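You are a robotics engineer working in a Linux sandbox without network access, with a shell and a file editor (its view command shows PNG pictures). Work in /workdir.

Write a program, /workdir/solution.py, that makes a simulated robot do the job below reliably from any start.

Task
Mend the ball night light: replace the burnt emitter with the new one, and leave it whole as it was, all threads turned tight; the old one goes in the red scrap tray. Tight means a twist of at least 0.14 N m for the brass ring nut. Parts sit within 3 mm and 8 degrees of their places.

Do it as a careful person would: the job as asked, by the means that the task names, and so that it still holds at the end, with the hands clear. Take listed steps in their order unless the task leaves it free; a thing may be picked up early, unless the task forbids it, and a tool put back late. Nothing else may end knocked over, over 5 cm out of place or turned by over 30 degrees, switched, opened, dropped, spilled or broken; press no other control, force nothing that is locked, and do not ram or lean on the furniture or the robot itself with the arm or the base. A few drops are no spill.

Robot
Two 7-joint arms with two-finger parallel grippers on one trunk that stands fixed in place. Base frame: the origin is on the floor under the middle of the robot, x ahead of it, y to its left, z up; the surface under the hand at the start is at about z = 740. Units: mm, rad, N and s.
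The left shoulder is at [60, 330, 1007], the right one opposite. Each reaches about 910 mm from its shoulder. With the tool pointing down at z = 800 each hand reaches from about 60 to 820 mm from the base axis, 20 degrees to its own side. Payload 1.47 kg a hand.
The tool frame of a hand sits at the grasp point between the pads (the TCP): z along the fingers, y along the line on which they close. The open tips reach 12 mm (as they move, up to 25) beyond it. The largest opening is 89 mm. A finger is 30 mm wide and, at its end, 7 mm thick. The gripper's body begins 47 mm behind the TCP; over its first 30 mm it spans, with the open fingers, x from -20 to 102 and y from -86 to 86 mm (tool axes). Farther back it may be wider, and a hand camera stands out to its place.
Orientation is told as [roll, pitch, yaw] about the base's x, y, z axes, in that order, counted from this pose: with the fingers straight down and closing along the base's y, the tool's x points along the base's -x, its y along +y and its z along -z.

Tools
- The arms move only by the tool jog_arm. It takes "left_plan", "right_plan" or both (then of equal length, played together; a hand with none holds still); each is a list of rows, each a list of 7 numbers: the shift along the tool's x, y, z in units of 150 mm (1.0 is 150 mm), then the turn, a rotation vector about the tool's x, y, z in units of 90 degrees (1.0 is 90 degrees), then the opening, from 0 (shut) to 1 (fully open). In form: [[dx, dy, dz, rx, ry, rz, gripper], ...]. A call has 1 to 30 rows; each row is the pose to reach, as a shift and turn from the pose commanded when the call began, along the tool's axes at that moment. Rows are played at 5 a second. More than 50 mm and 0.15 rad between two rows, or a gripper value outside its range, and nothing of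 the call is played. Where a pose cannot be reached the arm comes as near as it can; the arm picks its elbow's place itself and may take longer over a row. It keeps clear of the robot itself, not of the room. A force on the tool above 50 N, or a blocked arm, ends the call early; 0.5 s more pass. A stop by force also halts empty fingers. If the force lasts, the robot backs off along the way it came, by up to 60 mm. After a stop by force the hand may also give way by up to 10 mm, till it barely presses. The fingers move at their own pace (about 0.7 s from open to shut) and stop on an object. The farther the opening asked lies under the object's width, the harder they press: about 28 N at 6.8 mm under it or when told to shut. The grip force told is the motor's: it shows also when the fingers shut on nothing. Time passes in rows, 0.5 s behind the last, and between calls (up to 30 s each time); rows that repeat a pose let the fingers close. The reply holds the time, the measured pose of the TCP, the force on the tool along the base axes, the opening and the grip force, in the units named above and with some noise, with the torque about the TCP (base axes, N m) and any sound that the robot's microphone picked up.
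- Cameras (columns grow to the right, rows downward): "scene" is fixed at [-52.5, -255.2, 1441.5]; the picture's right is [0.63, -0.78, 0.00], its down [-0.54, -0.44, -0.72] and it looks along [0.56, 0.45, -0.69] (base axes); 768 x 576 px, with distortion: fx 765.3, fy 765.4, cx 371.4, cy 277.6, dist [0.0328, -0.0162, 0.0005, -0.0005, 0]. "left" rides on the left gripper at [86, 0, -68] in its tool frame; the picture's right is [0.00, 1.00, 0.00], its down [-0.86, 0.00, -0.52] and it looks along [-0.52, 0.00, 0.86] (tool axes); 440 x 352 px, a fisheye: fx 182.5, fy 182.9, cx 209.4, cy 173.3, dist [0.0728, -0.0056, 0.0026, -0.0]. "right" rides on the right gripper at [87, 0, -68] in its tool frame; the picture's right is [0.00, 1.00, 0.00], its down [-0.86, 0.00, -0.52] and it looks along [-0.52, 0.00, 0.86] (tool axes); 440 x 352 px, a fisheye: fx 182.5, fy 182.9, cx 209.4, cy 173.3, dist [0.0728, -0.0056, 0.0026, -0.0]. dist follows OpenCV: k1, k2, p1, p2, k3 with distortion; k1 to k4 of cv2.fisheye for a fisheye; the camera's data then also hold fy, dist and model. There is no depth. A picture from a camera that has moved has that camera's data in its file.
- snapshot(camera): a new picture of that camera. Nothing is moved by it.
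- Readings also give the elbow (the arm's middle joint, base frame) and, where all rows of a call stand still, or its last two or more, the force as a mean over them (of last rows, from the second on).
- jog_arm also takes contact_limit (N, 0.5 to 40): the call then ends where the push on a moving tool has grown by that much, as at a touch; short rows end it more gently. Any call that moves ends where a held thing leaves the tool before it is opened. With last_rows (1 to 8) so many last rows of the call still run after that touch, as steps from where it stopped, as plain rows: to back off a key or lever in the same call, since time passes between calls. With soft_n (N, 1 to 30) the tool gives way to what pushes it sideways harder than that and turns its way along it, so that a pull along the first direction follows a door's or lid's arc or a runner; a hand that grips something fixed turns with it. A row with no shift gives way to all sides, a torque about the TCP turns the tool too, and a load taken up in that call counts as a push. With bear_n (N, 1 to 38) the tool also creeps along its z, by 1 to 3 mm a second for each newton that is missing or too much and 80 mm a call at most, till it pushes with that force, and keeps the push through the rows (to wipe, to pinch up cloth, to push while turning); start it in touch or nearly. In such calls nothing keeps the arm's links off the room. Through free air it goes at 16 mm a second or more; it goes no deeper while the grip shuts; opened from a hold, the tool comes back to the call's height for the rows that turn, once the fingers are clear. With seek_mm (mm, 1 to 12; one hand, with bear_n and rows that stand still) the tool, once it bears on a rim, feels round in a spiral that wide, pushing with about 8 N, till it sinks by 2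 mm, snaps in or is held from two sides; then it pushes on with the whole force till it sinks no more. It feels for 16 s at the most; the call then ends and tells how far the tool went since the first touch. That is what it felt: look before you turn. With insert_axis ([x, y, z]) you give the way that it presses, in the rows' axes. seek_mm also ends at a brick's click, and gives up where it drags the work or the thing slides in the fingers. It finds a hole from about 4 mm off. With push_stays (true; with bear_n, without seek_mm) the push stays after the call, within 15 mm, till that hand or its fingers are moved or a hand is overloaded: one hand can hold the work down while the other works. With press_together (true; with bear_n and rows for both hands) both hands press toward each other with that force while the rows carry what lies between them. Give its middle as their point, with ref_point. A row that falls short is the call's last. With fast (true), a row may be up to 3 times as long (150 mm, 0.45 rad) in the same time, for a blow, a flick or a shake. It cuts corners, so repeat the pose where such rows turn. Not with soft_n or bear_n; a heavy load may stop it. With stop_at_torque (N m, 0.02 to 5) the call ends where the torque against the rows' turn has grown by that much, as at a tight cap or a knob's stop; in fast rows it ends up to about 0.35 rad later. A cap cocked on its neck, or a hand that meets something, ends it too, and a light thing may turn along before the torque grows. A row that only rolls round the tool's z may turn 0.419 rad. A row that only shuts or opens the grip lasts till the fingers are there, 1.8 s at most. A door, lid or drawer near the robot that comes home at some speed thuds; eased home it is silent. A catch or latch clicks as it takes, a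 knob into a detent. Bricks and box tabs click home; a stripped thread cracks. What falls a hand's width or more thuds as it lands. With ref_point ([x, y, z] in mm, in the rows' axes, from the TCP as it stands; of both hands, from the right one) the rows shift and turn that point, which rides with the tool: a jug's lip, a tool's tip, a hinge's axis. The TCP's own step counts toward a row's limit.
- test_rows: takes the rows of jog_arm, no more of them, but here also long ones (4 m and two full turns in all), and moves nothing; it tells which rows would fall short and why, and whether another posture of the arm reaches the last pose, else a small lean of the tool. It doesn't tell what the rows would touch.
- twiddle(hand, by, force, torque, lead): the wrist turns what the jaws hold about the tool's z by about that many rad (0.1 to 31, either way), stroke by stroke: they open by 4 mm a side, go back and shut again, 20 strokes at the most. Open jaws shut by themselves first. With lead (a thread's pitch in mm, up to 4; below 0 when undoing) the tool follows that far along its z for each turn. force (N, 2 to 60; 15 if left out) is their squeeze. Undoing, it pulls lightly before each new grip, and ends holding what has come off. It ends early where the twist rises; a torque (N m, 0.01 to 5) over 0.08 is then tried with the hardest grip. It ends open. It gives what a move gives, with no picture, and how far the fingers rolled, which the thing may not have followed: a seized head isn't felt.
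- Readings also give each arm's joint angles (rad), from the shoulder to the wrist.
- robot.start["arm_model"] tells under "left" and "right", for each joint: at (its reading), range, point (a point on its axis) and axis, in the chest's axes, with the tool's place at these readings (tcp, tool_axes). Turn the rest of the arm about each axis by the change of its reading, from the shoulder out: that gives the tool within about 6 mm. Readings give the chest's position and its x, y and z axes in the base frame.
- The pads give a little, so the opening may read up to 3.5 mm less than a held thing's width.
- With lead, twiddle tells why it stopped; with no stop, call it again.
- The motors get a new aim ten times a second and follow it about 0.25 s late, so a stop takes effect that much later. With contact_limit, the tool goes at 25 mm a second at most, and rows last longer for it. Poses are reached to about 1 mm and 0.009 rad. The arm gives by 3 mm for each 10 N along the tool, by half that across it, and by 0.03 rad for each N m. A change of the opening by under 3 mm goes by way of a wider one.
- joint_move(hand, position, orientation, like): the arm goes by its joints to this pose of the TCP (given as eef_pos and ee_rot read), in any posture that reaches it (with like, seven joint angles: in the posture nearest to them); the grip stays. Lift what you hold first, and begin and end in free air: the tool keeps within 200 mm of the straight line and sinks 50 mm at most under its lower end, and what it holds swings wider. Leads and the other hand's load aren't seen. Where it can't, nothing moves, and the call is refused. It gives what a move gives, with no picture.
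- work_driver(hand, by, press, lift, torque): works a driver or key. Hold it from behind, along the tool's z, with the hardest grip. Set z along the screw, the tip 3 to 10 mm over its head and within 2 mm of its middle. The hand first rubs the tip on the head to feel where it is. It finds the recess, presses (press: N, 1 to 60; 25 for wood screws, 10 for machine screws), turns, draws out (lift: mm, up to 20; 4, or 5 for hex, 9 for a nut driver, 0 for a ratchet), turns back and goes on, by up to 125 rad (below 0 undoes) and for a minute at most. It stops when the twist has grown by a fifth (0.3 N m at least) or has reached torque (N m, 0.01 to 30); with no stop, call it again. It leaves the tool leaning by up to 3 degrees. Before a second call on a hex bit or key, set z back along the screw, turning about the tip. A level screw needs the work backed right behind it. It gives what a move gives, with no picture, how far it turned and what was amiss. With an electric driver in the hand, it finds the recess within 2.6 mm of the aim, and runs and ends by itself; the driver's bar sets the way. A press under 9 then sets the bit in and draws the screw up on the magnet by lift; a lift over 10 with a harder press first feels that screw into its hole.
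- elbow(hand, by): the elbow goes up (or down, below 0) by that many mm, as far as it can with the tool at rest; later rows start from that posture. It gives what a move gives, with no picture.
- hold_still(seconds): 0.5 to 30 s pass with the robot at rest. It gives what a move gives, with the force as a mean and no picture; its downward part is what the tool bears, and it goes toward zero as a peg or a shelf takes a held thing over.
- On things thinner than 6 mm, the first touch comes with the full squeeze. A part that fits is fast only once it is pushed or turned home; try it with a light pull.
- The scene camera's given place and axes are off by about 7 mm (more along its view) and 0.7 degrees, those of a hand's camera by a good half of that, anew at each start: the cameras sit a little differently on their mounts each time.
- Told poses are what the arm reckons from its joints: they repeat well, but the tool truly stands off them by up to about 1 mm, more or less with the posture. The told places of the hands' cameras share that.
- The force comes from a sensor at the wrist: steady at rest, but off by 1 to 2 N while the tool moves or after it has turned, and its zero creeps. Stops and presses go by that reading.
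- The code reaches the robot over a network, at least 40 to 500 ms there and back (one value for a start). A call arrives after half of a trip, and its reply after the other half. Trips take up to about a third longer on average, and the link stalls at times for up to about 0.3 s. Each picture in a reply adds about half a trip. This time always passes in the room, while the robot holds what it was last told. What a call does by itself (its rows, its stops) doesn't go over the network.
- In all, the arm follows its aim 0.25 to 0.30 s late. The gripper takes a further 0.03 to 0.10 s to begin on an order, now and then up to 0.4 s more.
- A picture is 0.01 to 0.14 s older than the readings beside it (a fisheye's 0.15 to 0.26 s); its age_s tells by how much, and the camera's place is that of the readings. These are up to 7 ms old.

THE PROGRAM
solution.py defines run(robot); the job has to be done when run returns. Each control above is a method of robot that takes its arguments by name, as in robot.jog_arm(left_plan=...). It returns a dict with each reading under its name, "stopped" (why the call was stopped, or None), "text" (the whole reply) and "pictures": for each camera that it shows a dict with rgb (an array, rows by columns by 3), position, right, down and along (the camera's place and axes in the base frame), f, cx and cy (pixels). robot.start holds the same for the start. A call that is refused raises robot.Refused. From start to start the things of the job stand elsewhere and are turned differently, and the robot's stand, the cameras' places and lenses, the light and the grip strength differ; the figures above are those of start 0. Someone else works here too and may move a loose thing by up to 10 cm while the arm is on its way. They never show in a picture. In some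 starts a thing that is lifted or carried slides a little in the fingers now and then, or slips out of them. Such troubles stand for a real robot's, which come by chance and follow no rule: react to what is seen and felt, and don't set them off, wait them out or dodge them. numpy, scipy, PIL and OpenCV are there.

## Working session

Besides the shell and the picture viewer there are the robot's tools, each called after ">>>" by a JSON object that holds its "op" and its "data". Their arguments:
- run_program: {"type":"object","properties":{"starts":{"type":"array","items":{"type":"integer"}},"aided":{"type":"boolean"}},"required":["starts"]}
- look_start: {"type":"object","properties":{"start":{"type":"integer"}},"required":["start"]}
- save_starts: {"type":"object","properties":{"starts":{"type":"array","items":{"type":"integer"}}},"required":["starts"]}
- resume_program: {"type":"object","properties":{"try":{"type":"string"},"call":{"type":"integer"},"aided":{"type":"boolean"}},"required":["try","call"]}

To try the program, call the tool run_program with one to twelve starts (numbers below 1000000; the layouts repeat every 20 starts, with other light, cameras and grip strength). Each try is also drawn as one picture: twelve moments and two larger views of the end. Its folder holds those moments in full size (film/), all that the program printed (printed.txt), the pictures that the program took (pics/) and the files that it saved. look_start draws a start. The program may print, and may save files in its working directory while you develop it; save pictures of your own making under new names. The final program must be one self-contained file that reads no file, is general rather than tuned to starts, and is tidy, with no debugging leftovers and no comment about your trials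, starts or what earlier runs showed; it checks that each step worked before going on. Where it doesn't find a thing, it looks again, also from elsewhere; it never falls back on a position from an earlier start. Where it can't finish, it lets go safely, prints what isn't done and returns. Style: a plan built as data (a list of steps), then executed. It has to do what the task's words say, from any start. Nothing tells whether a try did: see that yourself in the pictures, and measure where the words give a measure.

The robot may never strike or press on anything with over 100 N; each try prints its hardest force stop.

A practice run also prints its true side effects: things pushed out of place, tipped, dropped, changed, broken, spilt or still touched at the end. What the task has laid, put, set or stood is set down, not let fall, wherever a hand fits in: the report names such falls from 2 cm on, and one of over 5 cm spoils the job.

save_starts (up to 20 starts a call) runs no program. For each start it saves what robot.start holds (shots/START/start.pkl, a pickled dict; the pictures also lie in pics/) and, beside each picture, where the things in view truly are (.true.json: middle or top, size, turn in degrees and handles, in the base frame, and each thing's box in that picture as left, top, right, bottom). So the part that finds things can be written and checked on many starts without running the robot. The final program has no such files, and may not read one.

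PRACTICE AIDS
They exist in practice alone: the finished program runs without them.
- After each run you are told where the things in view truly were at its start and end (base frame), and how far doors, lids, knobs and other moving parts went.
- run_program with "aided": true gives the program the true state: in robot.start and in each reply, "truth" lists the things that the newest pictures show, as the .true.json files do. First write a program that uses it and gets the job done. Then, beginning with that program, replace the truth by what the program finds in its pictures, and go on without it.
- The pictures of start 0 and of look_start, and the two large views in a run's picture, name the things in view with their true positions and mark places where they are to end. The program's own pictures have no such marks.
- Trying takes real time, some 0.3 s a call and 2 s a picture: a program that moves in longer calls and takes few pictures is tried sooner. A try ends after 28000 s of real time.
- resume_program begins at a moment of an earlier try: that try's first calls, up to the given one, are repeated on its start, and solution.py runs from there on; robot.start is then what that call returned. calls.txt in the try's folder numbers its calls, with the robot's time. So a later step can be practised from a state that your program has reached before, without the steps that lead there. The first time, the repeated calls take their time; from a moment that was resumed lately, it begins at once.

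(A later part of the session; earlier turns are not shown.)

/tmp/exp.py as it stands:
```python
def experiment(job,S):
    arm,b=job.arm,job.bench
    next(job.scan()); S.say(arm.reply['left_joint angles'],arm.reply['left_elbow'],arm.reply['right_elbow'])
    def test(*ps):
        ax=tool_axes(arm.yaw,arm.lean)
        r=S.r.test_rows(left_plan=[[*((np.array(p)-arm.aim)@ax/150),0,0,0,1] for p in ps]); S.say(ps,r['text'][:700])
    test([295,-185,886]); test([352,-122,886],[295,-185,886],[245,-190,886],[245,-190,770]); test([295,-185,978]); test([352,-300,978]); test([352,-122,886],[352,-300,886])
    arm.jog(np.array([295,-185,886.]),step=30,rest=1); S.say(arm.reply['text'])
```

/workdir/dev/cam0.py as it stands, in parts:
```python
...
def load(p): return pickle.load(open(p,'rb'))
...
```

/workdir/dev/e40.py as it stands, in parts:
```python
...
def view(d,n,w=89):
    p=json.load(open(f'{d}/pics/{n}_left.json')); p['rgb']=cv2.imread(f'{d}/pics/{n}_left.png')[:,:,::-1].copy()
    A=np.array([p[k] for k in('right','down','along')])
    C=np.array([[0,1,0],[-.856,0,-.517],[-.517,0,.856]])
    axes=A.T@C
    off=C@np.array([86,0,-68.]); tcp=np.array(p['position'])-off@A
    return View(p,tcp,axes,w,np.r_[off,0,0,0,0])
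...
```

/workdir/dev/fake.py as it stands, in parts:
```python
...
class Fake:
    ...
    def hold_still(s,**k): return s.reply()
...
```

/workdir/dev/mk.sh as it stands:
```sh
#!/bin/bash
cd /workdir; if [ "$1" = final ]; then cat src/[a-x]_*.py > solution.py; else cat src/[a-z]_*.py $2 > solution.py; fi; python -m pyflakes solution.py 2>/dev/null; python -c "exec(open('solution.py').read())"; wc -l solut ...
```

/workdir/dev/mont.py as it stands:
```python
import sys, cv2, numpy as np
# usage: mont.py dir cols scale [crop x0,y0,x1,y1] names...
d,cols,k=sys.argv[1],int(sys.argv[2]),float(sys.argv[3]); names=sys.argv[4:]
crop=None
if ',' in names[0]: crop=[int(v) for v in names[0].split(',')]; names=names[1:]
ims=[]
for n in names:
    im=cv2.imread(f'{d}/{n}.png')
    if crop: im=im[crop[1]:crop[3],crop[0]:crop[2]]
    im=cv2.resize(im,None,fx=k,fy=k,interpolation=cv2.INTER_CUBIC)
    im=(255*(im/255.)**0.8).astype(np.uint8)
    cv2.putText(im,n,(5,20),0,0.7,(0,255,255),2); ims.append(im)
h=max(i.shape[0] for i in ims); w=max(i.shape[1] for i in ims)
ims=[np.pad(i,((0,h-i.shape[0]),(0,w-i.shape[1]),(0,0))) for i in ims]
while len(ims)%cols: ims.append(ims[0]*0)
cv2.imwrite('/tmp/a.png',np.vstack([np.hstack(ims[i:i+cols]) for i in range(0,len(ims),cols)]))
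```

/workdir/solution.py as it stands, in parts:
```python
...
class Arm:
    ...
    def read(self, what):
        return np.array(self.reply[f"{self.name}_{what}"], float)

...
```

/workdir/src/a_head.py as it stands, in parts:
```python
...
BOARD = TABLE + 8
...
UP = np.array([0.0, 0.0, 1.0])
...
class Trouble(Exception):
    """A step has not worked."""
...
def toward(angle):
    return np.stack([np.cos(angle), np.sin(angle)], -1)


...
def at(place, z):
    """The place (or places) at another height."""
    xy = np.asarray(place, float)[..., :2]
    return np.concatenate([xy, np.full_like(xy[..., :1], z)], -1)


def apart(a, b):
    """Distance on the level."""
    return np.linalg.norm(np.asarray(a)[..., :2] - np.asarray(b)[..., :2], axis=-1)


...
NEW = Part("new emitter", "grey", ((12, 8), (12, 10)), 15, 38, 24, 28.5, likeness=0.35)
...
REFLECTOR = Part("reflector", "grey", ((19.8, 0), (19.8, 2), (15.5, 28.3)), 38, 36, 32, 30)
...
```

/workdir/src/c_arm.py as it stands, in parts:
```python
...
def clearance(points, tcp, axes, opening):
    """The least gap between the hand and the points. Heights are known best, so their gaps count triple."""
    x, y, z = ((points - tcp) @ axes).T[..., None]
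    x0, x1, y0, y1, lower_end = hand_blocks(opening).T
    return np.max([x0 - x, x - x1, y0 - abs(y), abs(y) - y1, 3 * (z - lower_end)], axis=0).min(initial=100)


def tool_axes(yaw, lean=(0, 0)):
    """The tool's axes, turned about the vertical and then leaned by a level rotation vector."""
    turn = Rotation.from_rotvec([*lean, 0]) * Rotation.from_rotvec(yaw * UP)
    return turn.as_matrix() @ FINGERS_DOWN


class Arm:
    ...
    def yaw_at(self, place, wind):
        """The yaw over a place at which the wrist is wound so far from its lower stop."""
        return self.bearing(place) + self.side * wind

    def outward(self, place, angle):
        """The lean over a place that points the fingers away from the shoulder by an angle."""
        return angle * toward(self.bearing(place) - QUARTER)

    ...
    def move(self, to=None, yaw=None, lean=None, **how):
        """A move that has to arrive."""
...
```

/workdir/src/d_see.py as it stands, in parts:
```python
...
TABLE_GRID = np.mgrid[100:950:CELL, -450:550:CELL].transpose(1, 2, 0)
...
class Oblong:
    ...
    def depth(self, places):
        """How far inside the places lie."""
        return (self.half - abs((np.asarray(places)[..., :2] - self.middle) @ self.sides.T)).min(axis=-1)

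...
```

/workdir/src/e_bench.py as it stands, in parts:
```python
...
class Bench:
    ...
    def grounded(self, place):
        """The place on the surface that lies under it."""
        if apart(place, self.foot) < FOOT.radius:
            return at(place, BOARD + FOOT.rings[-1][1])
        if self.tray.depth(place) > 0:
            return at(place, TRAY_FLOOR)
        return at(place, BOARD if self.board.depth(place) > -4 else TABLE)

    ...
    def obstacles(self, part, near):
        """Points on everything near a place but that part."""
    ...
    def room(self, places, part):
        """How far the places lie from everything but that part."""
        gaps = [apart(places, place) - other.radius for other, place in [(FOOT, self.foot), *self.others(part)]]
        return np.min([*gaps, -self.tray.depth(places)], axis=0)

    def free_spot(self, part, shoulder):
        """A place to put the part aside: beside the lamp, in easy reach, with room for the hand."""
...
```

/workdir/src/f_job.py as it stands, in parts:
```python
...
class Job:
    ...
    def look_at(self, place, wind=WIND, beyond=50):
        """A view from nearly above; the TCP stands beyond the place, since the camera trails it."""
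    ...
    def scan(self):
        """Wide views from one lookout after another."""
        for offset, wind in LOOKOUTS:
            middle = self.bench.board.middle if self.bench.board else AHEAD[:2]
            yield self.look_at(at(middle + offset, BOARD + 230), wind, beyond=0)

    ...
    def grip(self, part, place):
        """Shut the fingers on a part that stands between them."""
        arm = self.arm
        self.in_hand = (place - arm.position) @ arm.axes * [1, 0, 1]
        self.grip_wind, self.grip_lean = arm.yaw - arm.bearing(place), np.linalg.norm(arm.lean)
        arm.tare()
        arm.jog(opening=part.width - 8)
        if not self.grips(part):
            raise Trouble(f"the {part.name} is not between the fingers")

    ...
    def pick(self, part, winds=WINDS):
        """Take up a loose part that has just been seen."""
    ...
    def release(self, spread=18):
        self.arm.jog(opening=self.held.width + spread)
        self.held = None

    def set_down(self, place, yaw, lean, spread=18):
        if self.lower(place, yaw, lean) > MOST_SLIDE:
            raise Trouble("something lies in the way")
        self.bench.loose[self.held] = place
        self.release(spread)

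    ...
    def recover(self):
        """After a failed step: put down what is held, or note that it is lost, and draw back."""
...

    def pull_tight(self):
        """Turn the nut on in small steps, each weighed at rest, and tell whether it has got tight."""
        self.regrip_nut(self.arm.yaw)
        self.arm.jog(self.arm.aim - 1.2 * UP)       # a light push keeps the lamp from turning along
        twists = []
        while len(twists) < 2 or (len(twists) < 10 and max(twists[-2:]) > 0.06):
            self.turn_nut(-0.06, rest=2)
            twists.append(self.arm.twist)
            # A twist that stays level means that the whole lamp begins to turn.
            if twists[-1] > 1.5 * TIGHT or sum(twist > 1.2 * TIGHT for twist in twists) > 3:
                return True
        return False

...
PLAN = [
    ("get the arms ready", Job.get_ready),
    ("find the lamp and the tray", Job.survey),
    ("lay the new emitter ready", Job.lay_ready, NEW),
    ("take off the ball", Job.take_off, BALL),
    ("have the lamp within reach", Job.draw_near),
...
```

```bash
cd /workdir && for s in 110 116; do echo == $s; grep -B1 -A1 'pull_tight' runs/036_start$s/log.txt | sed 's/ j7 [-0-9.,]*//; s/screw_on\///; s/pull_tight/pt/' | cut -c1-150; done; sed -n '/has not snapped/,$p' runs/036_start118/log.txt | grep 'T ball\|press\|touch_down  \[\|snap,\|heard\|recover/put_aside/travel' | sed 's/ j7 [-0-9.,]*//; s/ r [-0-9.,]*//' | cut -c1-150;  sed -n '/does not go home/,/## put back the lens/p' runs/036_start172/log.txt | grep 'T new\|press\|_turn' | sed 's/ j7 [-0-9.,]*//; s/ r [-0-9.,]*//' | cut -c1-130; grep '_turn' runs/036_start172/log.txt | head -2
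```

```text
== 110
296 turn_nut  l t535.6 434.5,116.4,799.3 r 0,0,-1.909 F 0.1,-0.1,0.3 Tz -0.14 w 51.7 g 23.5 {'stop_at_torque': 0.1} ['stopped in row 9 (left hand): th
297 pt/regrip_nut  l t536.8 434.5,116.4,799.3 r 0,0,-1.907 F 0.2,-0.1,0.4 Tz -0.03 w 62.0 g 0.1  
298 pt/regrip_nut  l t537.7 434.5,116.4,799.3 r 0,0,-1.907 F 0.1,-0.1,0.3 Tz -0.02 w 62.0 g 0.0  
299 pt/regrip_nut  l t538.8 434.4,116.3,800.4 r 0,0,-1.907 F 0.1,0,0.3 Tz -0.01 w 62.0 g 0.0  
300 pt/regrip_nut/grip  l t540.5 434.4,116.4,800.5 r 0,0,-1.907 F -0.2,-0.4,0.4 Tz -0.03 w 51.7 g 23.6  
301 pt  l t541.5 434.4,116.4,800.5 r 0,0,-1.907 F -0.8,0.3,2.7 Tz -0.02 w 51.7 g 23.8  
302 pt/turn_nut  l t542.8 434.4,116.4,800.4 r 0,0,-1.96 F -0.7,0.4,2.9 Tz 0.14 w 51.7 g 23.4  
303 pt/turn_nut  l t544.1 434.4,116.4,800.4 r 0,0,-2.018 F -0.9,0.6,2.8 Tz 0.16 w 51.7 g 23.4  
304 pt/turn_nut  l t545.5 434.4,116.4,800.4 r 0,0,-2.078 F -1.2,0,3.1 Tz 0.19 w 51.7 g 23.2  
305 pt/turn_nut  l t546.8 434.6,116.6,800.4 r 0,0.001,-2.136 F -0.8,0.5,2.9 Tz 0.16 w 51.3 g 24.0  
306 pt/turn_nut  l t548.1 434.7,116.8,800.3 r 0,0,-2.206 F -0.8,0.6,3.1 Tz 0.02 w 50.8 g 22.0  
307 pt/turn_nut  l t549.5 434.5,116.4,800.2 r 0,0,-2.257 F -1,0,3 Tz 0.17 w 49.9 g 20.3  
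308 screw_on  l t550.6 434.6,116.4,799 r 0,0,-2.265 F -0.1,-0.1,0.3 Tz -0.01 w 70.0 g 0.0  
== 116
272 turn_nut  l t477.1 532.8,97.1,800.4 r 0,0.001,-1.8 F 0,-0.1,0.2 Tz -0.12 w 51.2 g 22.5 {'stop_at_torque': 0.1} ['stopped in row 8 (left hand): the
273 pt/regrip_nut  l t478.2 532.7,97.2,800.4 r 0,0.002,-1.791 F -0.1,0,0 Tz -0.01 w 62.1 g 0.0  
274 pt/regrip_nut  l t479.2 532.7,97.2,800.4 r 0,0.002,-1.791 F -0.2,0.1,0 Tz 0.0 w 62.1 g 0.1  
275 pt/regrip_nut  l t480.3 532.7,97.2,800.4 r 0,0.002,-1.791 F -0.1,0.1,0.1 Tz 0.0 w 62.1 g 0.0  
276 pt/regrip_nut/grip  l t481.6 532.8,97.2,800.5 r 0,0.002,-1.791 F 0,0.1,0.2 Tz 0.0 w 51.5 g 22.5  
277 pt  l t482.5 532.8,97.2,800.5 r 0,0.002,-1.791 F -0.9,0.3,2.6 Tz -0.01 w 51.5 g 22.7  
278 pt/turn_nut  l t483.8 532.8,97.1,800.5 r 0,0.002,-1.85 F -1.5,0.6,4.6 Tz 0.14 w 51.5 g 22.6  
279 pt/turn_nut  l t485.2 532.8,97.1,800.4 r -0.002,0.002,-1.906 F -0.4,0.7,2.9 Tz 0.18 w 51.5 g 22.0  
280 pt/turn_nut  l t486.5 532.9,97.1,800.4 r 0,0.001,-1.967 F -0.9,0.1,2.7 Tz 0.2 w 51.5 g 21.9  
281 pt/turn_nut  l t487.8 533.2,97.6,800.6 r 0,0.002,-2.028 F -0.6,0.6,2.6 Tz 0.16 w 51.2 g 21.5  
282 pt/turn_nut  l t489.2 532.4,96.4,800.4 r 0,0.002,-2.096 F -0.2,-2,2.5 Tz 0.0 w 50.4 g 16.1  
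283 pt/turn_nut  l t490.5 532.7,97.1,800.5 r 0.002,-0.002,-2.145 F -1.8,-2.6,3.1 Tz 0.24 w 49.9 g 14.6  
284 screw_on  l t492.1 532.6,97.2,800.4 r 0.002,-0.002,-2.145 F 0,-0.1,0 Tz 0.0 w 70.1 g 0.0  
266 recover/put_aside/travel  l t449.2 449.7,61.7,878.3 F -0.2,0.1,-0.4 Tz 0.0 w 39.2 g 20.0  
267 recover/put_aside/travel  l t450.8 449.8,61.7,878.9 F 0,0.1,-0.2 Tz -0.01 w 39.2 g 19.3  
268 recover/put_aside/travel  l t452.4 501.5,164.7,879.8 F 0.4,0.6,-0.2 Tz 0.0 w 39.2 g 19.7  
      T ball 501 164 870 -63 10 846
    # touch_down  [501.9 163.9 780.7] -> -2.90
      T ball 498 165 768 -62 0 748
      T ball 449 61 869 -76 1 848
293 snap_on/set_on/lower/touch_down  l t490.9 449.4,62.2,845.8 F -0.7,-0.4,-0.3 Tz 0.0 w 39.6 g 18.7 {'contact_limit': 2} ['heard: snap', 'stopped in 
    # touch_down  [449.5  62.2 846.5] -> -0.70
294 snap_on/press  l t493.5 449.8,62,845.6 F -2.8,1.5,6 Tz 0.0 w 39.6 g 20.0 {'bear_n': 7} 
295 snap_on/press  l t494.3 449.7,62.1,845.7 F -1.6,0.7,2.8 Tz -0.01 w 39.6 g 19.4  
      T ball 449 62 834 -76 0 814
      T new 630 137 825 172 1 817
      T new 630 138 755 172 0 748
    # post_turn  [691.3  40.  748. ] -> -37.8deg|0.68
    # socket_turn  [630.3 137.9 748. ] -> -7.4deg|0.92
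      T new 691 40 826 166 1 819
207 plug_in/press  l t429.5 691,39.8,813.1 F -4.7,1.8,10.3 Tz 0.0 w 23.8 g 27.7 {'bear_n': 10.3} ['heard: snap']
208 plug_in/press  l t430.7 691.1,39.8,813.1 F -2.1,0.6,5.9 Tz 0.0 w 23.8 g 27.0  
216 plug_in/feel/press  l t448.1 691.5,39.2,820.3 F -5.6,2.5,13.8 Tz 0.0 w 12.1 g 2.2 {'bear_n': 13.0} 
217 plug_in/feel/press  l t449.3 691.2,39.4,820.5 F -0.5,-0.4,7 Tz -0.01 w 11.7 g 0.1  
    # post_turn  [691.  40. 748.] -> -37.7deg|0.67
    # socket_turn  [664.5 145.5 748. ] -> -13.1deg|0.92
```

```bash
cd /workdir && sed -i 's/arm.jog(opening=part.width - 8)/arm.jog(opening=part.width - 10)/' src/f_job.py && dev/mk.sh final && awk 'length>120{print FILENAME": "FNR}' solution.py; python - <<'E'
import ast,re,collections
s=open('/workdir/solution.py').read(); t=ast.parse(s)
c=collections.Counter(re.findall(r'[A-Za-z_]\w*',s))
names=[n.name for n in ast.walk(t) if isinstance(n,(ast.FunctionDef,ast.ClassDef))]+[x.id for x in ast.walk(t) if isinstance(x,ast.Name) and isinstance(x.ctx,ast.Store)]+[a.asname or a.name for n in ast.walk(t) if isinstance(n,(ast.Import,ast.ImportFrom)) for a in n.names]
print('unused',{n for n in names if c[n]<2})
E
grep -n 'truth\|open(\|pickle\|sleep\|import ' solution.py; grep -n 'print(' solution.py; export OMP_NUM_THREADS=1; (seq 0 19 | xargs -P2 -I{} python dev/fake.py {} 1{} 0.012) 2>&1 | cut -c1-220 > /tmp/fk.txt; grep -c OK /tmp/fk.txt; grep -v 'OK.*\[\] $' /tmp/fk.txt; cp solution.py dev/final_037.py
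```

```text
1221 solution.py
unused set()
6:from contextlib import suppress
7:from dataclasses import dataclass
8:from itertools import chain, product
10:import cv2
11:import numpy as np
12:from scipy.ndimage import distance_transform_edt, gaussian_filter1d
13:from scipy.optimize import least_squares
14:from scipy.spatial.transform import Rotation
1210:            print(f"Could not {words}: {trouble}")
1219:            print("Not done: " + "; ".join(words for words, *_ in PLAN[number:]))
1221:    print("The night light is mended.")
20
```

>>> {"op": "run_program", "data": {"starts": [120,121,122,123,124,125,126,127,128,129]}}

```text
start 120: the program ran to its end; ended at 542 s after 266 calls; force stops 0; side effects: none; picture: runs/037_start120/film.png
truly, at the start (base frame, mm): night light foot middle [383.0, 83.0, 770.0], turned -41.0 degrees; silver reflector middle [383.0, 83.0, 803.0], turned -41.0 degrees; new emitter middle [337.0, -101.0, 755.0], turned 61.0 degrees; brass ring nut middle [383.0, 83.0, 783.0], turned -41.0 degrees; night light ball middle [383.0, 83.0, 834.0], turned -41.0 degrees; red scrap tray top [481.0, -59.0, 752.0], turned 5.0 degrees; red scrap tray middle [481.0, -59.0, 759.0], turned 5.0 degrees; green project board middle [425.0, 12.0, 748.0], turned -87.0 degrees; night light leaflet middle [716.0, 41.0, 873.0], turned -99.0 degrees
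truly, at the end (base frame, mm): night light foot middle [382.0, 83.0, 770.0], turned -41.0 degrees; silver reflector middle [382.0, 83.0, 803.0], turned -45.0 degrees; brass ring nut middle [382.0, 83.0, 783.0], turned 45.0 degrees; night light ball middle [382.0, 83.0, 834.0], turned -41.0 degrees; burnt emitter middle [482.0, -60.0, 759.0], turned 17.0 degrees; red scrap tray top [482.0, -59.0, 752.0], turned 5.0 degrees; green project board middle [425.0, 12.0, 748.0], turned -87.0 degrees; red scrap tray middle [482.0, -59.0, 759.0], turned 5.0 degrees; night light leaflet middle [716.0, 41.0, 873.0], turned -99.0 degrees
The night light is mended.

start 121: the program ran to its end; ended at 458 s after 269 calls; force stops 0; side effects: none; picture: runs/037_start121/film.png
truly, at the start (base frame, mm): night light foot middle [350.0, 53.0, 770.0], turned -104.0 degrees; silver reflector middle [350.0, 53.0, 803.0], turned -104.0 degrees; new emitter middle [352.0, -175.0, 755.0], turned 156.0 degrees; brass ring nut middle [350.0, 53.0, 783.0], turned -104.0 degrees; night light ball middle [350.0, 53.0, 834.0], turned -104.0 degrees; red scrap tray top [507.0, -18.0, 752.0], turned 89.0 degrees; red scrap tray middle [507.0, -18.0, 759.0], turned 89.0 degrees; green project board middle [404.0, 12.0, 748.0], turned -84.0 degrees; night light leaflet middle [719.0, -3.0, 873.0], turned -99.0 degrees
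truly, at the end (base frame, mm): night light foot middle [349.0, 53.0, 770.0], turned -104.0 degrees; silver reflector middle [349.0, 53.0, 803.0], turned -104.0 degrees; brass ring nut middle [349.0, 53.0, 783.0], turned -5.0 degrees; night light ball middle [349.0, 53.0, 834.0], turned -104.0 degrees; burnt emitter middle [507.0, -18.0, 759.0], turned -133.0 degrees; red scrap tray top [507.0, -18.0, 752.0], turned 89.0 degrees; green project board middle [405.0, 12.0, 748.0], turned -84.0 degrees; red scrap tray middle [507.0, -18.0, 759.0], turned 89.0 degrees; night light leaflet middle [719.0, -3.0, 873.0], turned -99.0 degrees
The night light is mended.

start 122: the program ran to its end; ended at 502 s after 295 calls; force stops 0; side effects: none; picture: runs/037_start122/film.png
truly, at the start (base frame, mm): night light foot middle [446.0, 211.0, 770.0], turned -69.0 degrees; silver reflector middle [446.0, 211.0, 803.0], turned -69.0 degrees; new emitter middle [427.0, -29.0, 755.0], turned 56.0 degrees; brass ring nut middle [446.0, 211.0, 783.0], turned -69.0 degrees; night light ball middle [446.0, 211.0, 834.0], turned -69.0 degrees; red scrap tray top [488.0, 90.0, 752.0], turned 174.0 degrees; red scrap tray middle [488.0, 90.0, 759.0], turned 174.0 degrees; green project board middle [457.0, 146.0, 748.0], turned -94.0 degrees
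truly, at the end (base frame, mm): night light foot middle [444.0, 212.0, 770.0], turned -69.0 degrees; silver reflector middle [444.0, 212.0, 803.0], turned -68.0 degrees; brass ring nut middle [444.0, 212.0, 783.0], turned 27.0 degrees; night light ball middle [444.0, 212.0, 834.0], turned -68.0 degrees; burnt emitter middle [488.0, 90.0, 759.0], turned -41.0 degrees; red scrap tray top [488.0, 90.0, 752.0], turned 174.0 degrees; green project board middle [457.0, 146.0, 748.0], turned -94.0 degrees; red scrap tray middle [488.0, 90.0, 759.0], turned 174.0 degrees; night light leaflet middle [765.0, 195.0, 873.0], turned -83.0 degrees
Could not plug in the new emitter: the new emitter is not between the fingers
The night light is mended.

start 123: the program ran to its end; ended at 468 s after 268 calls; force stops 0; side effects: none; picture: runs/037_start123/film.png
truly, at the start (base frame, mm): night light foot middle [393.0, 108.0, 770.0], turned -53.0 degrees; silver reflector middle [393.0, 108.0, 803.0], turned -53.0 degrees; new emitter middle [521.0, 58.0, 755.0], turned 55.0 degrees; brass ring nut middle [393.0, 108.0, 783.0], turned -53.0 degrees; night light ball middle [393.0, 108.0, 834.0], turned -53.0 degrees; red scrap tray top [480.0, -36.0, 752.0], turned 123.0 degrees; red scrap tray middle [480.0, -36.0, 759.0], turned 123.0 degrees; green project board middle [445.0, 137.0, 748.0], turned -87.0 degrees; night light leaflet middle [737.0, 32.0, 873.0], turned -82.0 degrees
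truly, at the end (base frame, mm): night light foot middle [391.0, 108.0, 770.0], turned -53.0 degrees; silver reflector middle [391.0, 109.0, 803.0], turned -59.0 degrees; brass ring nut middle [391.0, 108.0, 783.0], turned 49.0 degrees; night light ball middle [391.0, 109.0, 834.0], turned -54.0 degrees; burnt emitter middle [479.0, -37.0, 759.0], turned -66.0 degrees; red scrap tray top [480.0, -36.0, 752.0], turned 123.0 degrees; green project board middle [446.0, 137.0, 748.0], turned -87.0 degrees; red scrap tray middle [480.0, -36.0, 759.0], turned 123.0 degrees; night light leaflet middle [737.0, 32.0, 873.0], turned -82.0 degrees
The night light is mended.

start 124: the program ran to its end; ended at 685 s after 451 calls; force stops 0; side effects: none; picture: runs/037_start124/film.png
truly, at the start (base frame, mm): night light foot middle [425.0, 117.0, 770.0], turned -43.0 degrees; silver reflector middle [425.0, 117.0, 803.0], turned -43.0 degrees; new emitter middle [537.0, 48.0, 755.0], turned -34.0 degrees; brass ring nut middle [425.0, 117.0, 783.0], turned -43.0 degrees; night light ball middle [425.0, 117.0, 834.0], turned -43.0 degrees; red scrap tray top [359.0, -143.0, 752.0], turned -19.0 degrees; red scrap tray middle [359.0, -143.0, 759.0], turned -19.0 degrees; green project board middle [444.0, 79.0, 748.0], turned -89.0 degrees; night light leaflet middle [732.0, 38.0, 873.0], turned -79.0 degrees
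truly, at the end (base frame, mm): night light foot middle [425.0, 117.0, 770.0], turned -43.0 degrees; frosted lens middle [425.0, 117.0, 802.0], turned -42.0 degrees; silver reflector middle [585.0, 155.0, 757.0], turned 153.0 degrees; new emitter middle [425.0, 117.0, 793.0], turned 49.0 degrees; brass ring nut middle [387.0, 9.0, 756.0], turned 37.0 degrees; night light ball middle [440.0, 231.0, 768.0], turned -28.0 degrees; burnt emitter middle [359.0, -144.0, 759.0], turned -13.0 degrees; red scrap tray top [359.0, -143.0, 752.0], turned -19.0 degrees; green project board middle [444.0, 79.0, 748.0], turned -89.0 degrees; red scrap tray middle [359.0, -143.0, 759.0], turned -19.0 degrees; night light leaflet middle [732.0, 38.0, 873.0], turned -79.0 degrees
Could not put back the reflector: stopped in row 1 (left hand): the held thing left the tool; the commanded pose is now the measured one
Could not put back the reflector: the reflector is not between the fingers
Could not put back the reflector: the reflector is not between the fingers
Could not put back the reflector: the reflector is not between the fingers
Could not put back the reflector: the reflector is not between the fingers
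Could not put back the reflector: the reflector is not between the fingers
Not done: put back the reflector; screw the ring nut tight; snap on the ball; take the hand clear

start 125: the program ran to its end; ended at 459 s after 268 calls; force stops 0; side effects: none; picture: runs/037_start125/film.png
truly, at the start (base frame, mm): night light foot middle [408.0, 99.0, 770.0], turned -109.0 degrees; silver reflector middle [408.0, 99.0, 803.0], turned -109.0 degrees; new emitter middle [316.0, -144.0, 755.0], turned -91.0 degrees; brass ring nut middle [408.0, 99.0, 783.0], turned -109.0 degrees; night light ball middle [408.0, 99.0, 834.0], turned -109.0 degrees; red scrap tray top [416.0, -34.0, 752.0], turned 139.0 degrees; red scrap tray middle [416.0, -34.0, 759.0], turned 139.0 degrees; green project board middle [379.0, 62.0, 748.0], turned -91.0 degrees; night light leaflet middle [706.0, 143.0, 873.0], turned -78.0 degrees
truly, at the end (base frame, mm): night light foot middle [407.0, 100.0, 770.0], turned -111.0 degrees; silver reflector middle [407.0, 100.0, 803.0], turned -110.0 degrees; brass ring nut middle [407.0, 100.0, 783.0], turned -8.0 degrees; night light ball middle [407.0, 100.0, 834.0], turned -109.0 degrees; burnt emitter middle [417.0, -34.0, 759.0], turned -104.0 degrees; red scrap tray top [417.0, -34.0, 752.0], turned 139.0 degrees; green project board middle [379.0, 62.0, 748.0], turned -91.0 degrees; red scrap tray middle [417.0, -34.0, 759.0], turned 139.0 degrees; night light leaflet middle [706.0, 143.0, 873.0], turned -78.0 degrees
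The night light is mended.

start 126: the program ran to its end; ended at 435 s after 267 calls; force stops 0; side effects: none; picture: runs/037_start126/film.png
truly, at the start (base frame, mm): night light foot middle [452.0, 63.0, 770.0], turned -83.0 degrees; silver reflector middle [452.0, 63.0, 803.0], turned -83.0 degrees; new emitter middle [348.0, 91.0, 755.0], turned -104.0 degrees; brass ring nut middle [452.0, 63.0, 783.0], turned -83.0 degrees; night light ball middle [452.0, 63.0, 834.0], turned -83.0 degrees; red scrap tray top [348.0, -104.0, 752.0], turned 160.0 degrees; red scrap tray middle [348.0, -104.0, 759.0], turned 160.0 degrees; green project board middle [420.0, 97.0, 748.0], turned -95.0 degrees
truly, at the end (base frame, mm): night light foot middle [451.0, 63.0, 770.0], turned -83.0 degrees; silver reflector middle [451.0, 63.0, 803.0], turned -83.0 degrees; brass ring nut middle [451.0, 63.0, 783.0], turned 21.0 degrees; night light ball middle [451.0, 63.0, 834.0], turned -83.0 degrees; burnt emitter middle [348.0, -104.0, 759.0], turned -54.0 degrees; red scrap tray top [348.0, -105.0, 752.0], turned 160.0 degrees; green project board middle [421.0, 96.0, 748.0], turned -95.0 degrees; red scrap tray middle [348.0, -105.0, 759.0], turned 160.0 degrees; night light leaflet middle [730.0, 29.0, 873.0], turned -78.0 degrees
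The night light is mended.

start 127: the program ran to its end; ended at 504 s after 266 calls; force stops 0; side effects: none; picture: runs/037_start127/film.png
truly, at the start (base frame, mm): night light foot middle [402.0, 93.0, 770.0], turned -114.0 degrees; silver reflector middle [402.0, 93.0, 803.0], turned -114.0 degrees; new emitter middle [281.0, -30.0, 755.0], turned 7.0 degrees; brass ring nut middle [402.0, 93.0, 783.0], turned -114.0 degrees; night light ball middle [402.0, 93.0, 834.0], turned -114.0 degrees; red scrap tray top [330.0, -137.0, 752.0], turned -18.0 degrees; red scrap tray middle [330.0, -137.0, 759.0], turned -18.0 degrees; green project board middle [391.0, 53.0, 748.0], turned -99.0 degrees; night light leaflet middle [730.0, 144.0, 873.0], turned -89.0 degrees
truly, at the end (base frame, mm): night light foot middle [402.0, 93.0, 770.0], turned -115.0 degrees; silver reflector middle [402.0, 93.0, 803.0], turned -115.0 degrees; brass ring nut middle [402.0, 93.0, 783.0], turned -19.0 degrees; night light ball middle [402.0, 93.0, 834.0], turned -114.0 degrees; burnt emitter middle [330.0, -137.0, 759.0], turned -83.0 degrees; red scrap tray top [330.0, -137.0, 752.0], turned -18.0 degrees; green project board middle [391.0, 53.0, 748.0], turned -99.0 degrees; red scrap tray middle [330.0, -137.0, 759.0], turned -18.0 degrees; night light leaflet middle [730.0, 144.0, 873.0], turned -89.0 degrees
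The night light is mended.

start 128: the program ran to its end; ended at 466 s after 286 calls; force stops 0; side effects: none; picture: runs/037_start128/film.png
truly, at the start (base frame, mm): night light foot middle [501.0, 28.0, 770.0], turned -113.0 degrees; silver reflector middle [501.0, 28.0, 803.0], turned -113.0 degrees; new emitter middle [281.0, -39.0, 747.0], turned 59.0 degrees; brass ring nut middle [501.0, 28.0, 783.0], turned -113.0 degrees; night light ball middle [501.0, 28.0, 834.0], turned -113.0 degrees; red scrap tray top [401.0, -133.0, 752.0], turned -35.0 degrees; green project board middle [447.0, 79.0, 748.0], turned -92.0 degrees; red scrap tray middle [401.0, -133.0, 759.0], turned -35.0 degrees; night light leaflet middle [735.0, 99.0, 873.0], turned -79.0 degrees
truly, at the end (base frame, mm): night light foot middle [501.0, 28.0, 770.0], turned -113.0 degrees; silver reflector middle [501.0, 28.0, 803.0], turned -119.0 degrees; brass ring nut middle [501.0, 28.0, 783.0], turned -5.0 degrees; night light ball middle [501.0, 28.0, 834.0], turned -114.0 degrees; burnt emitter middle [401.0, -134.0, 759.0], turned -99.0 degrees; red scrap tray top [401.0, -133.0, 752.0], turned -35.0 degrees; green project board middle [447.0, 79.0, 748.0], turned -92.0 degrees; night light leaflet middle [735.0, 99.0, 873.0], turned -79.0 degrees; red scrap tray middle [401.0, -133.0, 759.0], turned -35.0 degrees
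The night light is mended.

start 129: the program ran to its end; ended at 468 s after 266 calls; force stops 0; side effects: none; picture: runs/037_start129/film.png
truly, at the start (base frame, mm): night light foot middle [375.0, 98.0, 770.0], turned -100.0 degrees; silver reflector middle [375.0, 98.0, 803.0], turned -100.0 degrees; new emitter middle [502.0, 88.0, 755.0], turned 22.0 degrees; brass ring nut middle [375.0, 98.0, 783.0], turned -100.0 degrees; night light ball middle [375.0, 98.0, 834.0], turned -100.0 degrees; red scrap tray top [373.0, -114.0, 752.0], turned -35.0 degrees; red scrap tray middle [373.0, -114.0, 759.0], turned -35.0 degrees; green project board middle [428.0, 101.0, 748.0], turned -92.0 degrees; night light leaflet middle [687.0, 103.0, 873.0], turned -92.0 degrees
truly, at the end (base frame, mm): night light foot middle [373.0, 100.0, 770.0], turned -100.0 degrees; silver reflector middle [374.0, 101.0, 803.0], turned -98.0 degrees; brass ring nut middle [373.0, 100.0, 783.0], turned -2.0 degrees; night light ball middle [374.0, 101.0, 834.0], turned -100.0 degrees; burnt emitter middle [374.0, -113.0, 759.0], turned -84.0 degrees; red scrap tray top [374.0, -114.0, 752.0], turned -35.0 degrees; green project board middle [429.0, 100.0, 748.0], turned -92.0 degrees; red scrap tray middle [374.0, -114.0, 759.0], turned -35.0 degrees; night light leaflet middle [687.0, 103.0, 873.0], turned -92.0 degrees
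The night light is mended.
```

```bash
cd /workdir; ls runs/037_start124/pics | grep left.png | sed 's/_left.png//' | tr '\n' ' '; echo; awk '$1>=165 && $1<=200' runs/037_start124/calls.txt | tr '\n' ';' | sed 's/ s jog_arm//g'; ls runs/037_start124/film
```

```text
000 005 007 010 012 015 017 020 022 024 032 041 094 102 109 118 125 133 140 148 150 153 155 163 184 192 204 215 217 219 221 223 226 228 230 232 234 236 238 241 243 245 247 249 251 253 256 258 260 262 264 266 268 270 273 275 277 279 281 283 285 287 290 292 294 296 298 300 302 304 307 313 315 317 319 321 324 326 328 330 332 334 336 338 340 342 345 347 349 351 353 359 361 364 366 368 370 372 374 376 378 380 382 385 387 389 391 393 395 397 399 401 403 410 412 414 416 418 420 422 424 426 429 431 433 435 437 439 441 443 445 447 449 456 458 460 462 464 466 468 470 472 474 477 479 481 483 485 487 489 491 493 495 
165 281.5;166 282.6;167 283.7;168 286.7;169 287.6;170 289.9;171 290.0 s snapshot;172 291.5;173 295.0;174 296.6;175 298.4;176 300.3;177 301.1;178 302.2;179 303.3;180 305.0;181 305.2 s snapshot;182 307.9;183 308.1 s snapshot;184 311.9;185 312.0 s snapshot;186 314.8;187 314.9 s snapshot;188 317.5;189 317.7 s snapshot;190 319.3;191 319.4 s snapshot;192 321.5;193 321.6 s snapshot;194 323.6;195 323.7 s snapshot;196 327.3;197 327.4 s snapshot;198 331.2;199 331.4 s snapshot;200 333.2;00_0s.png
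01_29s.png
02_65s.png
03_94s.png
04_123s.png
05_155s.png
06_219s.png
07_270s.png
08_338s.png
09_421s.png
10_586s.png
11_685s.png
```

```bash
cd /workdir && python dev/mont.py runs/037_start124/pics 3 1.0 192_left 204_left 215_left 223_left 226_left 228_left
```

```text
(no output)
```

View /tmp/a.png

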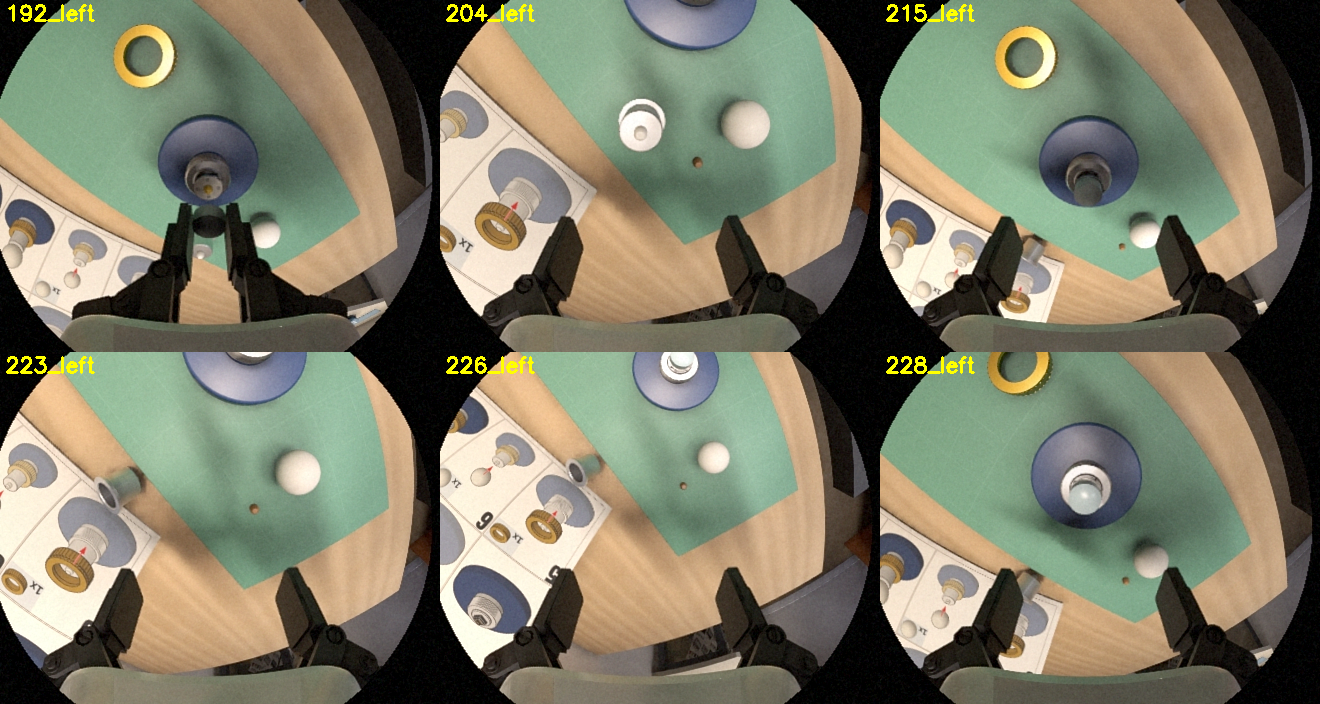

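```bash
cd /workdir
python - <<'E'
import json,glob
t=json.load(open(sorted(glob.glob('shots/12/pics/*scene.true.json'))[0]))['things']
for x in t:
    if 'emitter' in x['name']: print(x)
E
cat dev/x_drop.py; cat dev/res.py; grep -h 'T reflector' runs/027_*/log.txt | awk '$7>30' | head -3
```

```text
{'name': 'new emitter', 'centre': [582.0, -75.0, 751.0], 'size': [24.0, 24.0, 15.0], 'yaw': 117.0, 'tilt': 37, 'foot_top_z': [738.0, 764.0], 'box': [559, 410, 580, 432]}

def experiment(job, S):
    KEY = {NEW: 'new', LENS: 'lens', REFLECTOR: 'reflector', NUT: 'nut', BALL: 'ball'}
    import builtins
    for part in (NEW, LENS, REFLECTOR, NUT, BALL):
        out = []
        for k, (h, ln) in enumerate([(60, 0), (90, 0.0), (60, 0.12), (95, 0.16)]):
            try:
                job.pick(part); p = job.held_place
                job.arm.move(job.arm.aim + (h - 10) * UP, lean=ln * toward(1.0 + 2 * k), step=15)
                job.release(8); job.bench.loose[part] = job.bench.grounded(p)
                S.hold_still(seconds=1.5); job.look_at(at(p, BOARD + 150))
                t = S.T[KEY[part]]; out.append((round(apart(t[:2], p)), round(t[4])))
                if t[4] > 30: break
            except Trouble as e:
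                out.append(str(e)[:40]); job.recover(); break
        builtins.print(KEY[part], out)
"""python dev/res.py RUN_DIR WORDS_PREFIX [exp.py | nsteps] -> dev build that resumes at that step"""
import sys,glob,pickle,zlib,base64,os
sts=[pickle.load(open(f,'rb')) for f in sorted(glob.glob(sys.argv[1]+'/state_*.pkl'))]
st=[s for s in sts if s['words'].startswith(sys.argv[2])][0]; a=sys.argv[3] if len(sys.argv)>3 else '99'
open('/tmp/state.py','w').write('\nSTATE=%r\n'%base64.b64encode(zlib.compress(pickle.dumps(st)))+('STEPS=%s\n'%a if a.isdigit() else open(a).read()))
os.system('dev/mk.sh dev /tmp/state.py'); print('call',st['k'])
      T reflector 584 183 757 -71 98 727
```

```bash
cd /workdir && cat > dev/x_top.py <<'E'

def topple(job):
    import builtins
    S = job.robot; arm = job.arm; b = job.bench; R = REFLECTOR; rng = np.random.default_rng(int(b.foot[0] * 10)); out = []
    def true(): return b.grounded(np.array(S.T['reflector'][:3]))
    def shots(p):
        S.tag = 'Xhigh'; job.look_at(at(p, BOARD + 180))
        g = job.scan()
        for _ in range(2): S.tag = 'Xscan'; next(g)
        S.tag = 'Xclose'; job.look_at(true()); out.append(S.T['reflector'][4])
    def grab():
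        for w in (1.0, 2.0, 3.0, 0.5, 1.5, 2.5):
            S.tag = 'Xclose'; job.look_at(true()); b.loose[R] = true()
            try: job.pick(R, [w]); return
            except Trouble as e: S.say('## !!', e); job.recover()
        raise Trouble('no grab')
    try:
        for k in range(3):
            b.loose[R] = true(); job.pick(R); p = job.held_place
            arm.move(arm.aim + 70 * UP, lean=0.2 * toward(rng.uniform(0, 7)), step=15)
            job.release(8); S.hold_still(seconds=2); shots(p)
            if S.T['reflector'][4] > 30: break
        for k in range(2):
            if S.T['reflector'][4] < 30: break
            grab(); spot = b.free_spot(R, arm.shoulder)
            if k == 0: job.set_down(spot, arm.yaw_at(spot, rng.uniform(.5, 5)), (0, 0))
            else:
                def pose(s): return arm.yaw_at(s, np.pi), arm.outward(s, 1.1)
                def gap(s):
                    ax = tool_axes(*pose(s)); o = b.obstacles(R, s); return min(clearance(o, s + 27 * UP - 13 * ax[:, 2], ax, 50), b.room(s, R) - 30, b.board.depth(s) - 30, apart(s, arm.shoulder) - 420, 690 - apart(s, arm.shoulder))
                G = at(TABLE_GRID[::10, ::10].reshape(-1, 2), BOARD); spot = max(G[b.board.depth(G) > 30], key=gap); S.say('## spot', spot, gap(spot))
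                yaw, lean = pose(spot); job.in_hand += 19 * UP @ (arm.axes - tool_axes(yaw, lean))
                job.set_down(spot, yaw, lean); out.append('roll')
            shots(spot)
    except Trouble as e: out.append(str(e)[:60])
    builtins.print(out)
PLAN[:] = [s for s in PLAN[:7] if NEW not in s] + [('topple', topple)]
E
dev/mk.sh dev dev/x_top.py
```

```text
1351 solution.py
```

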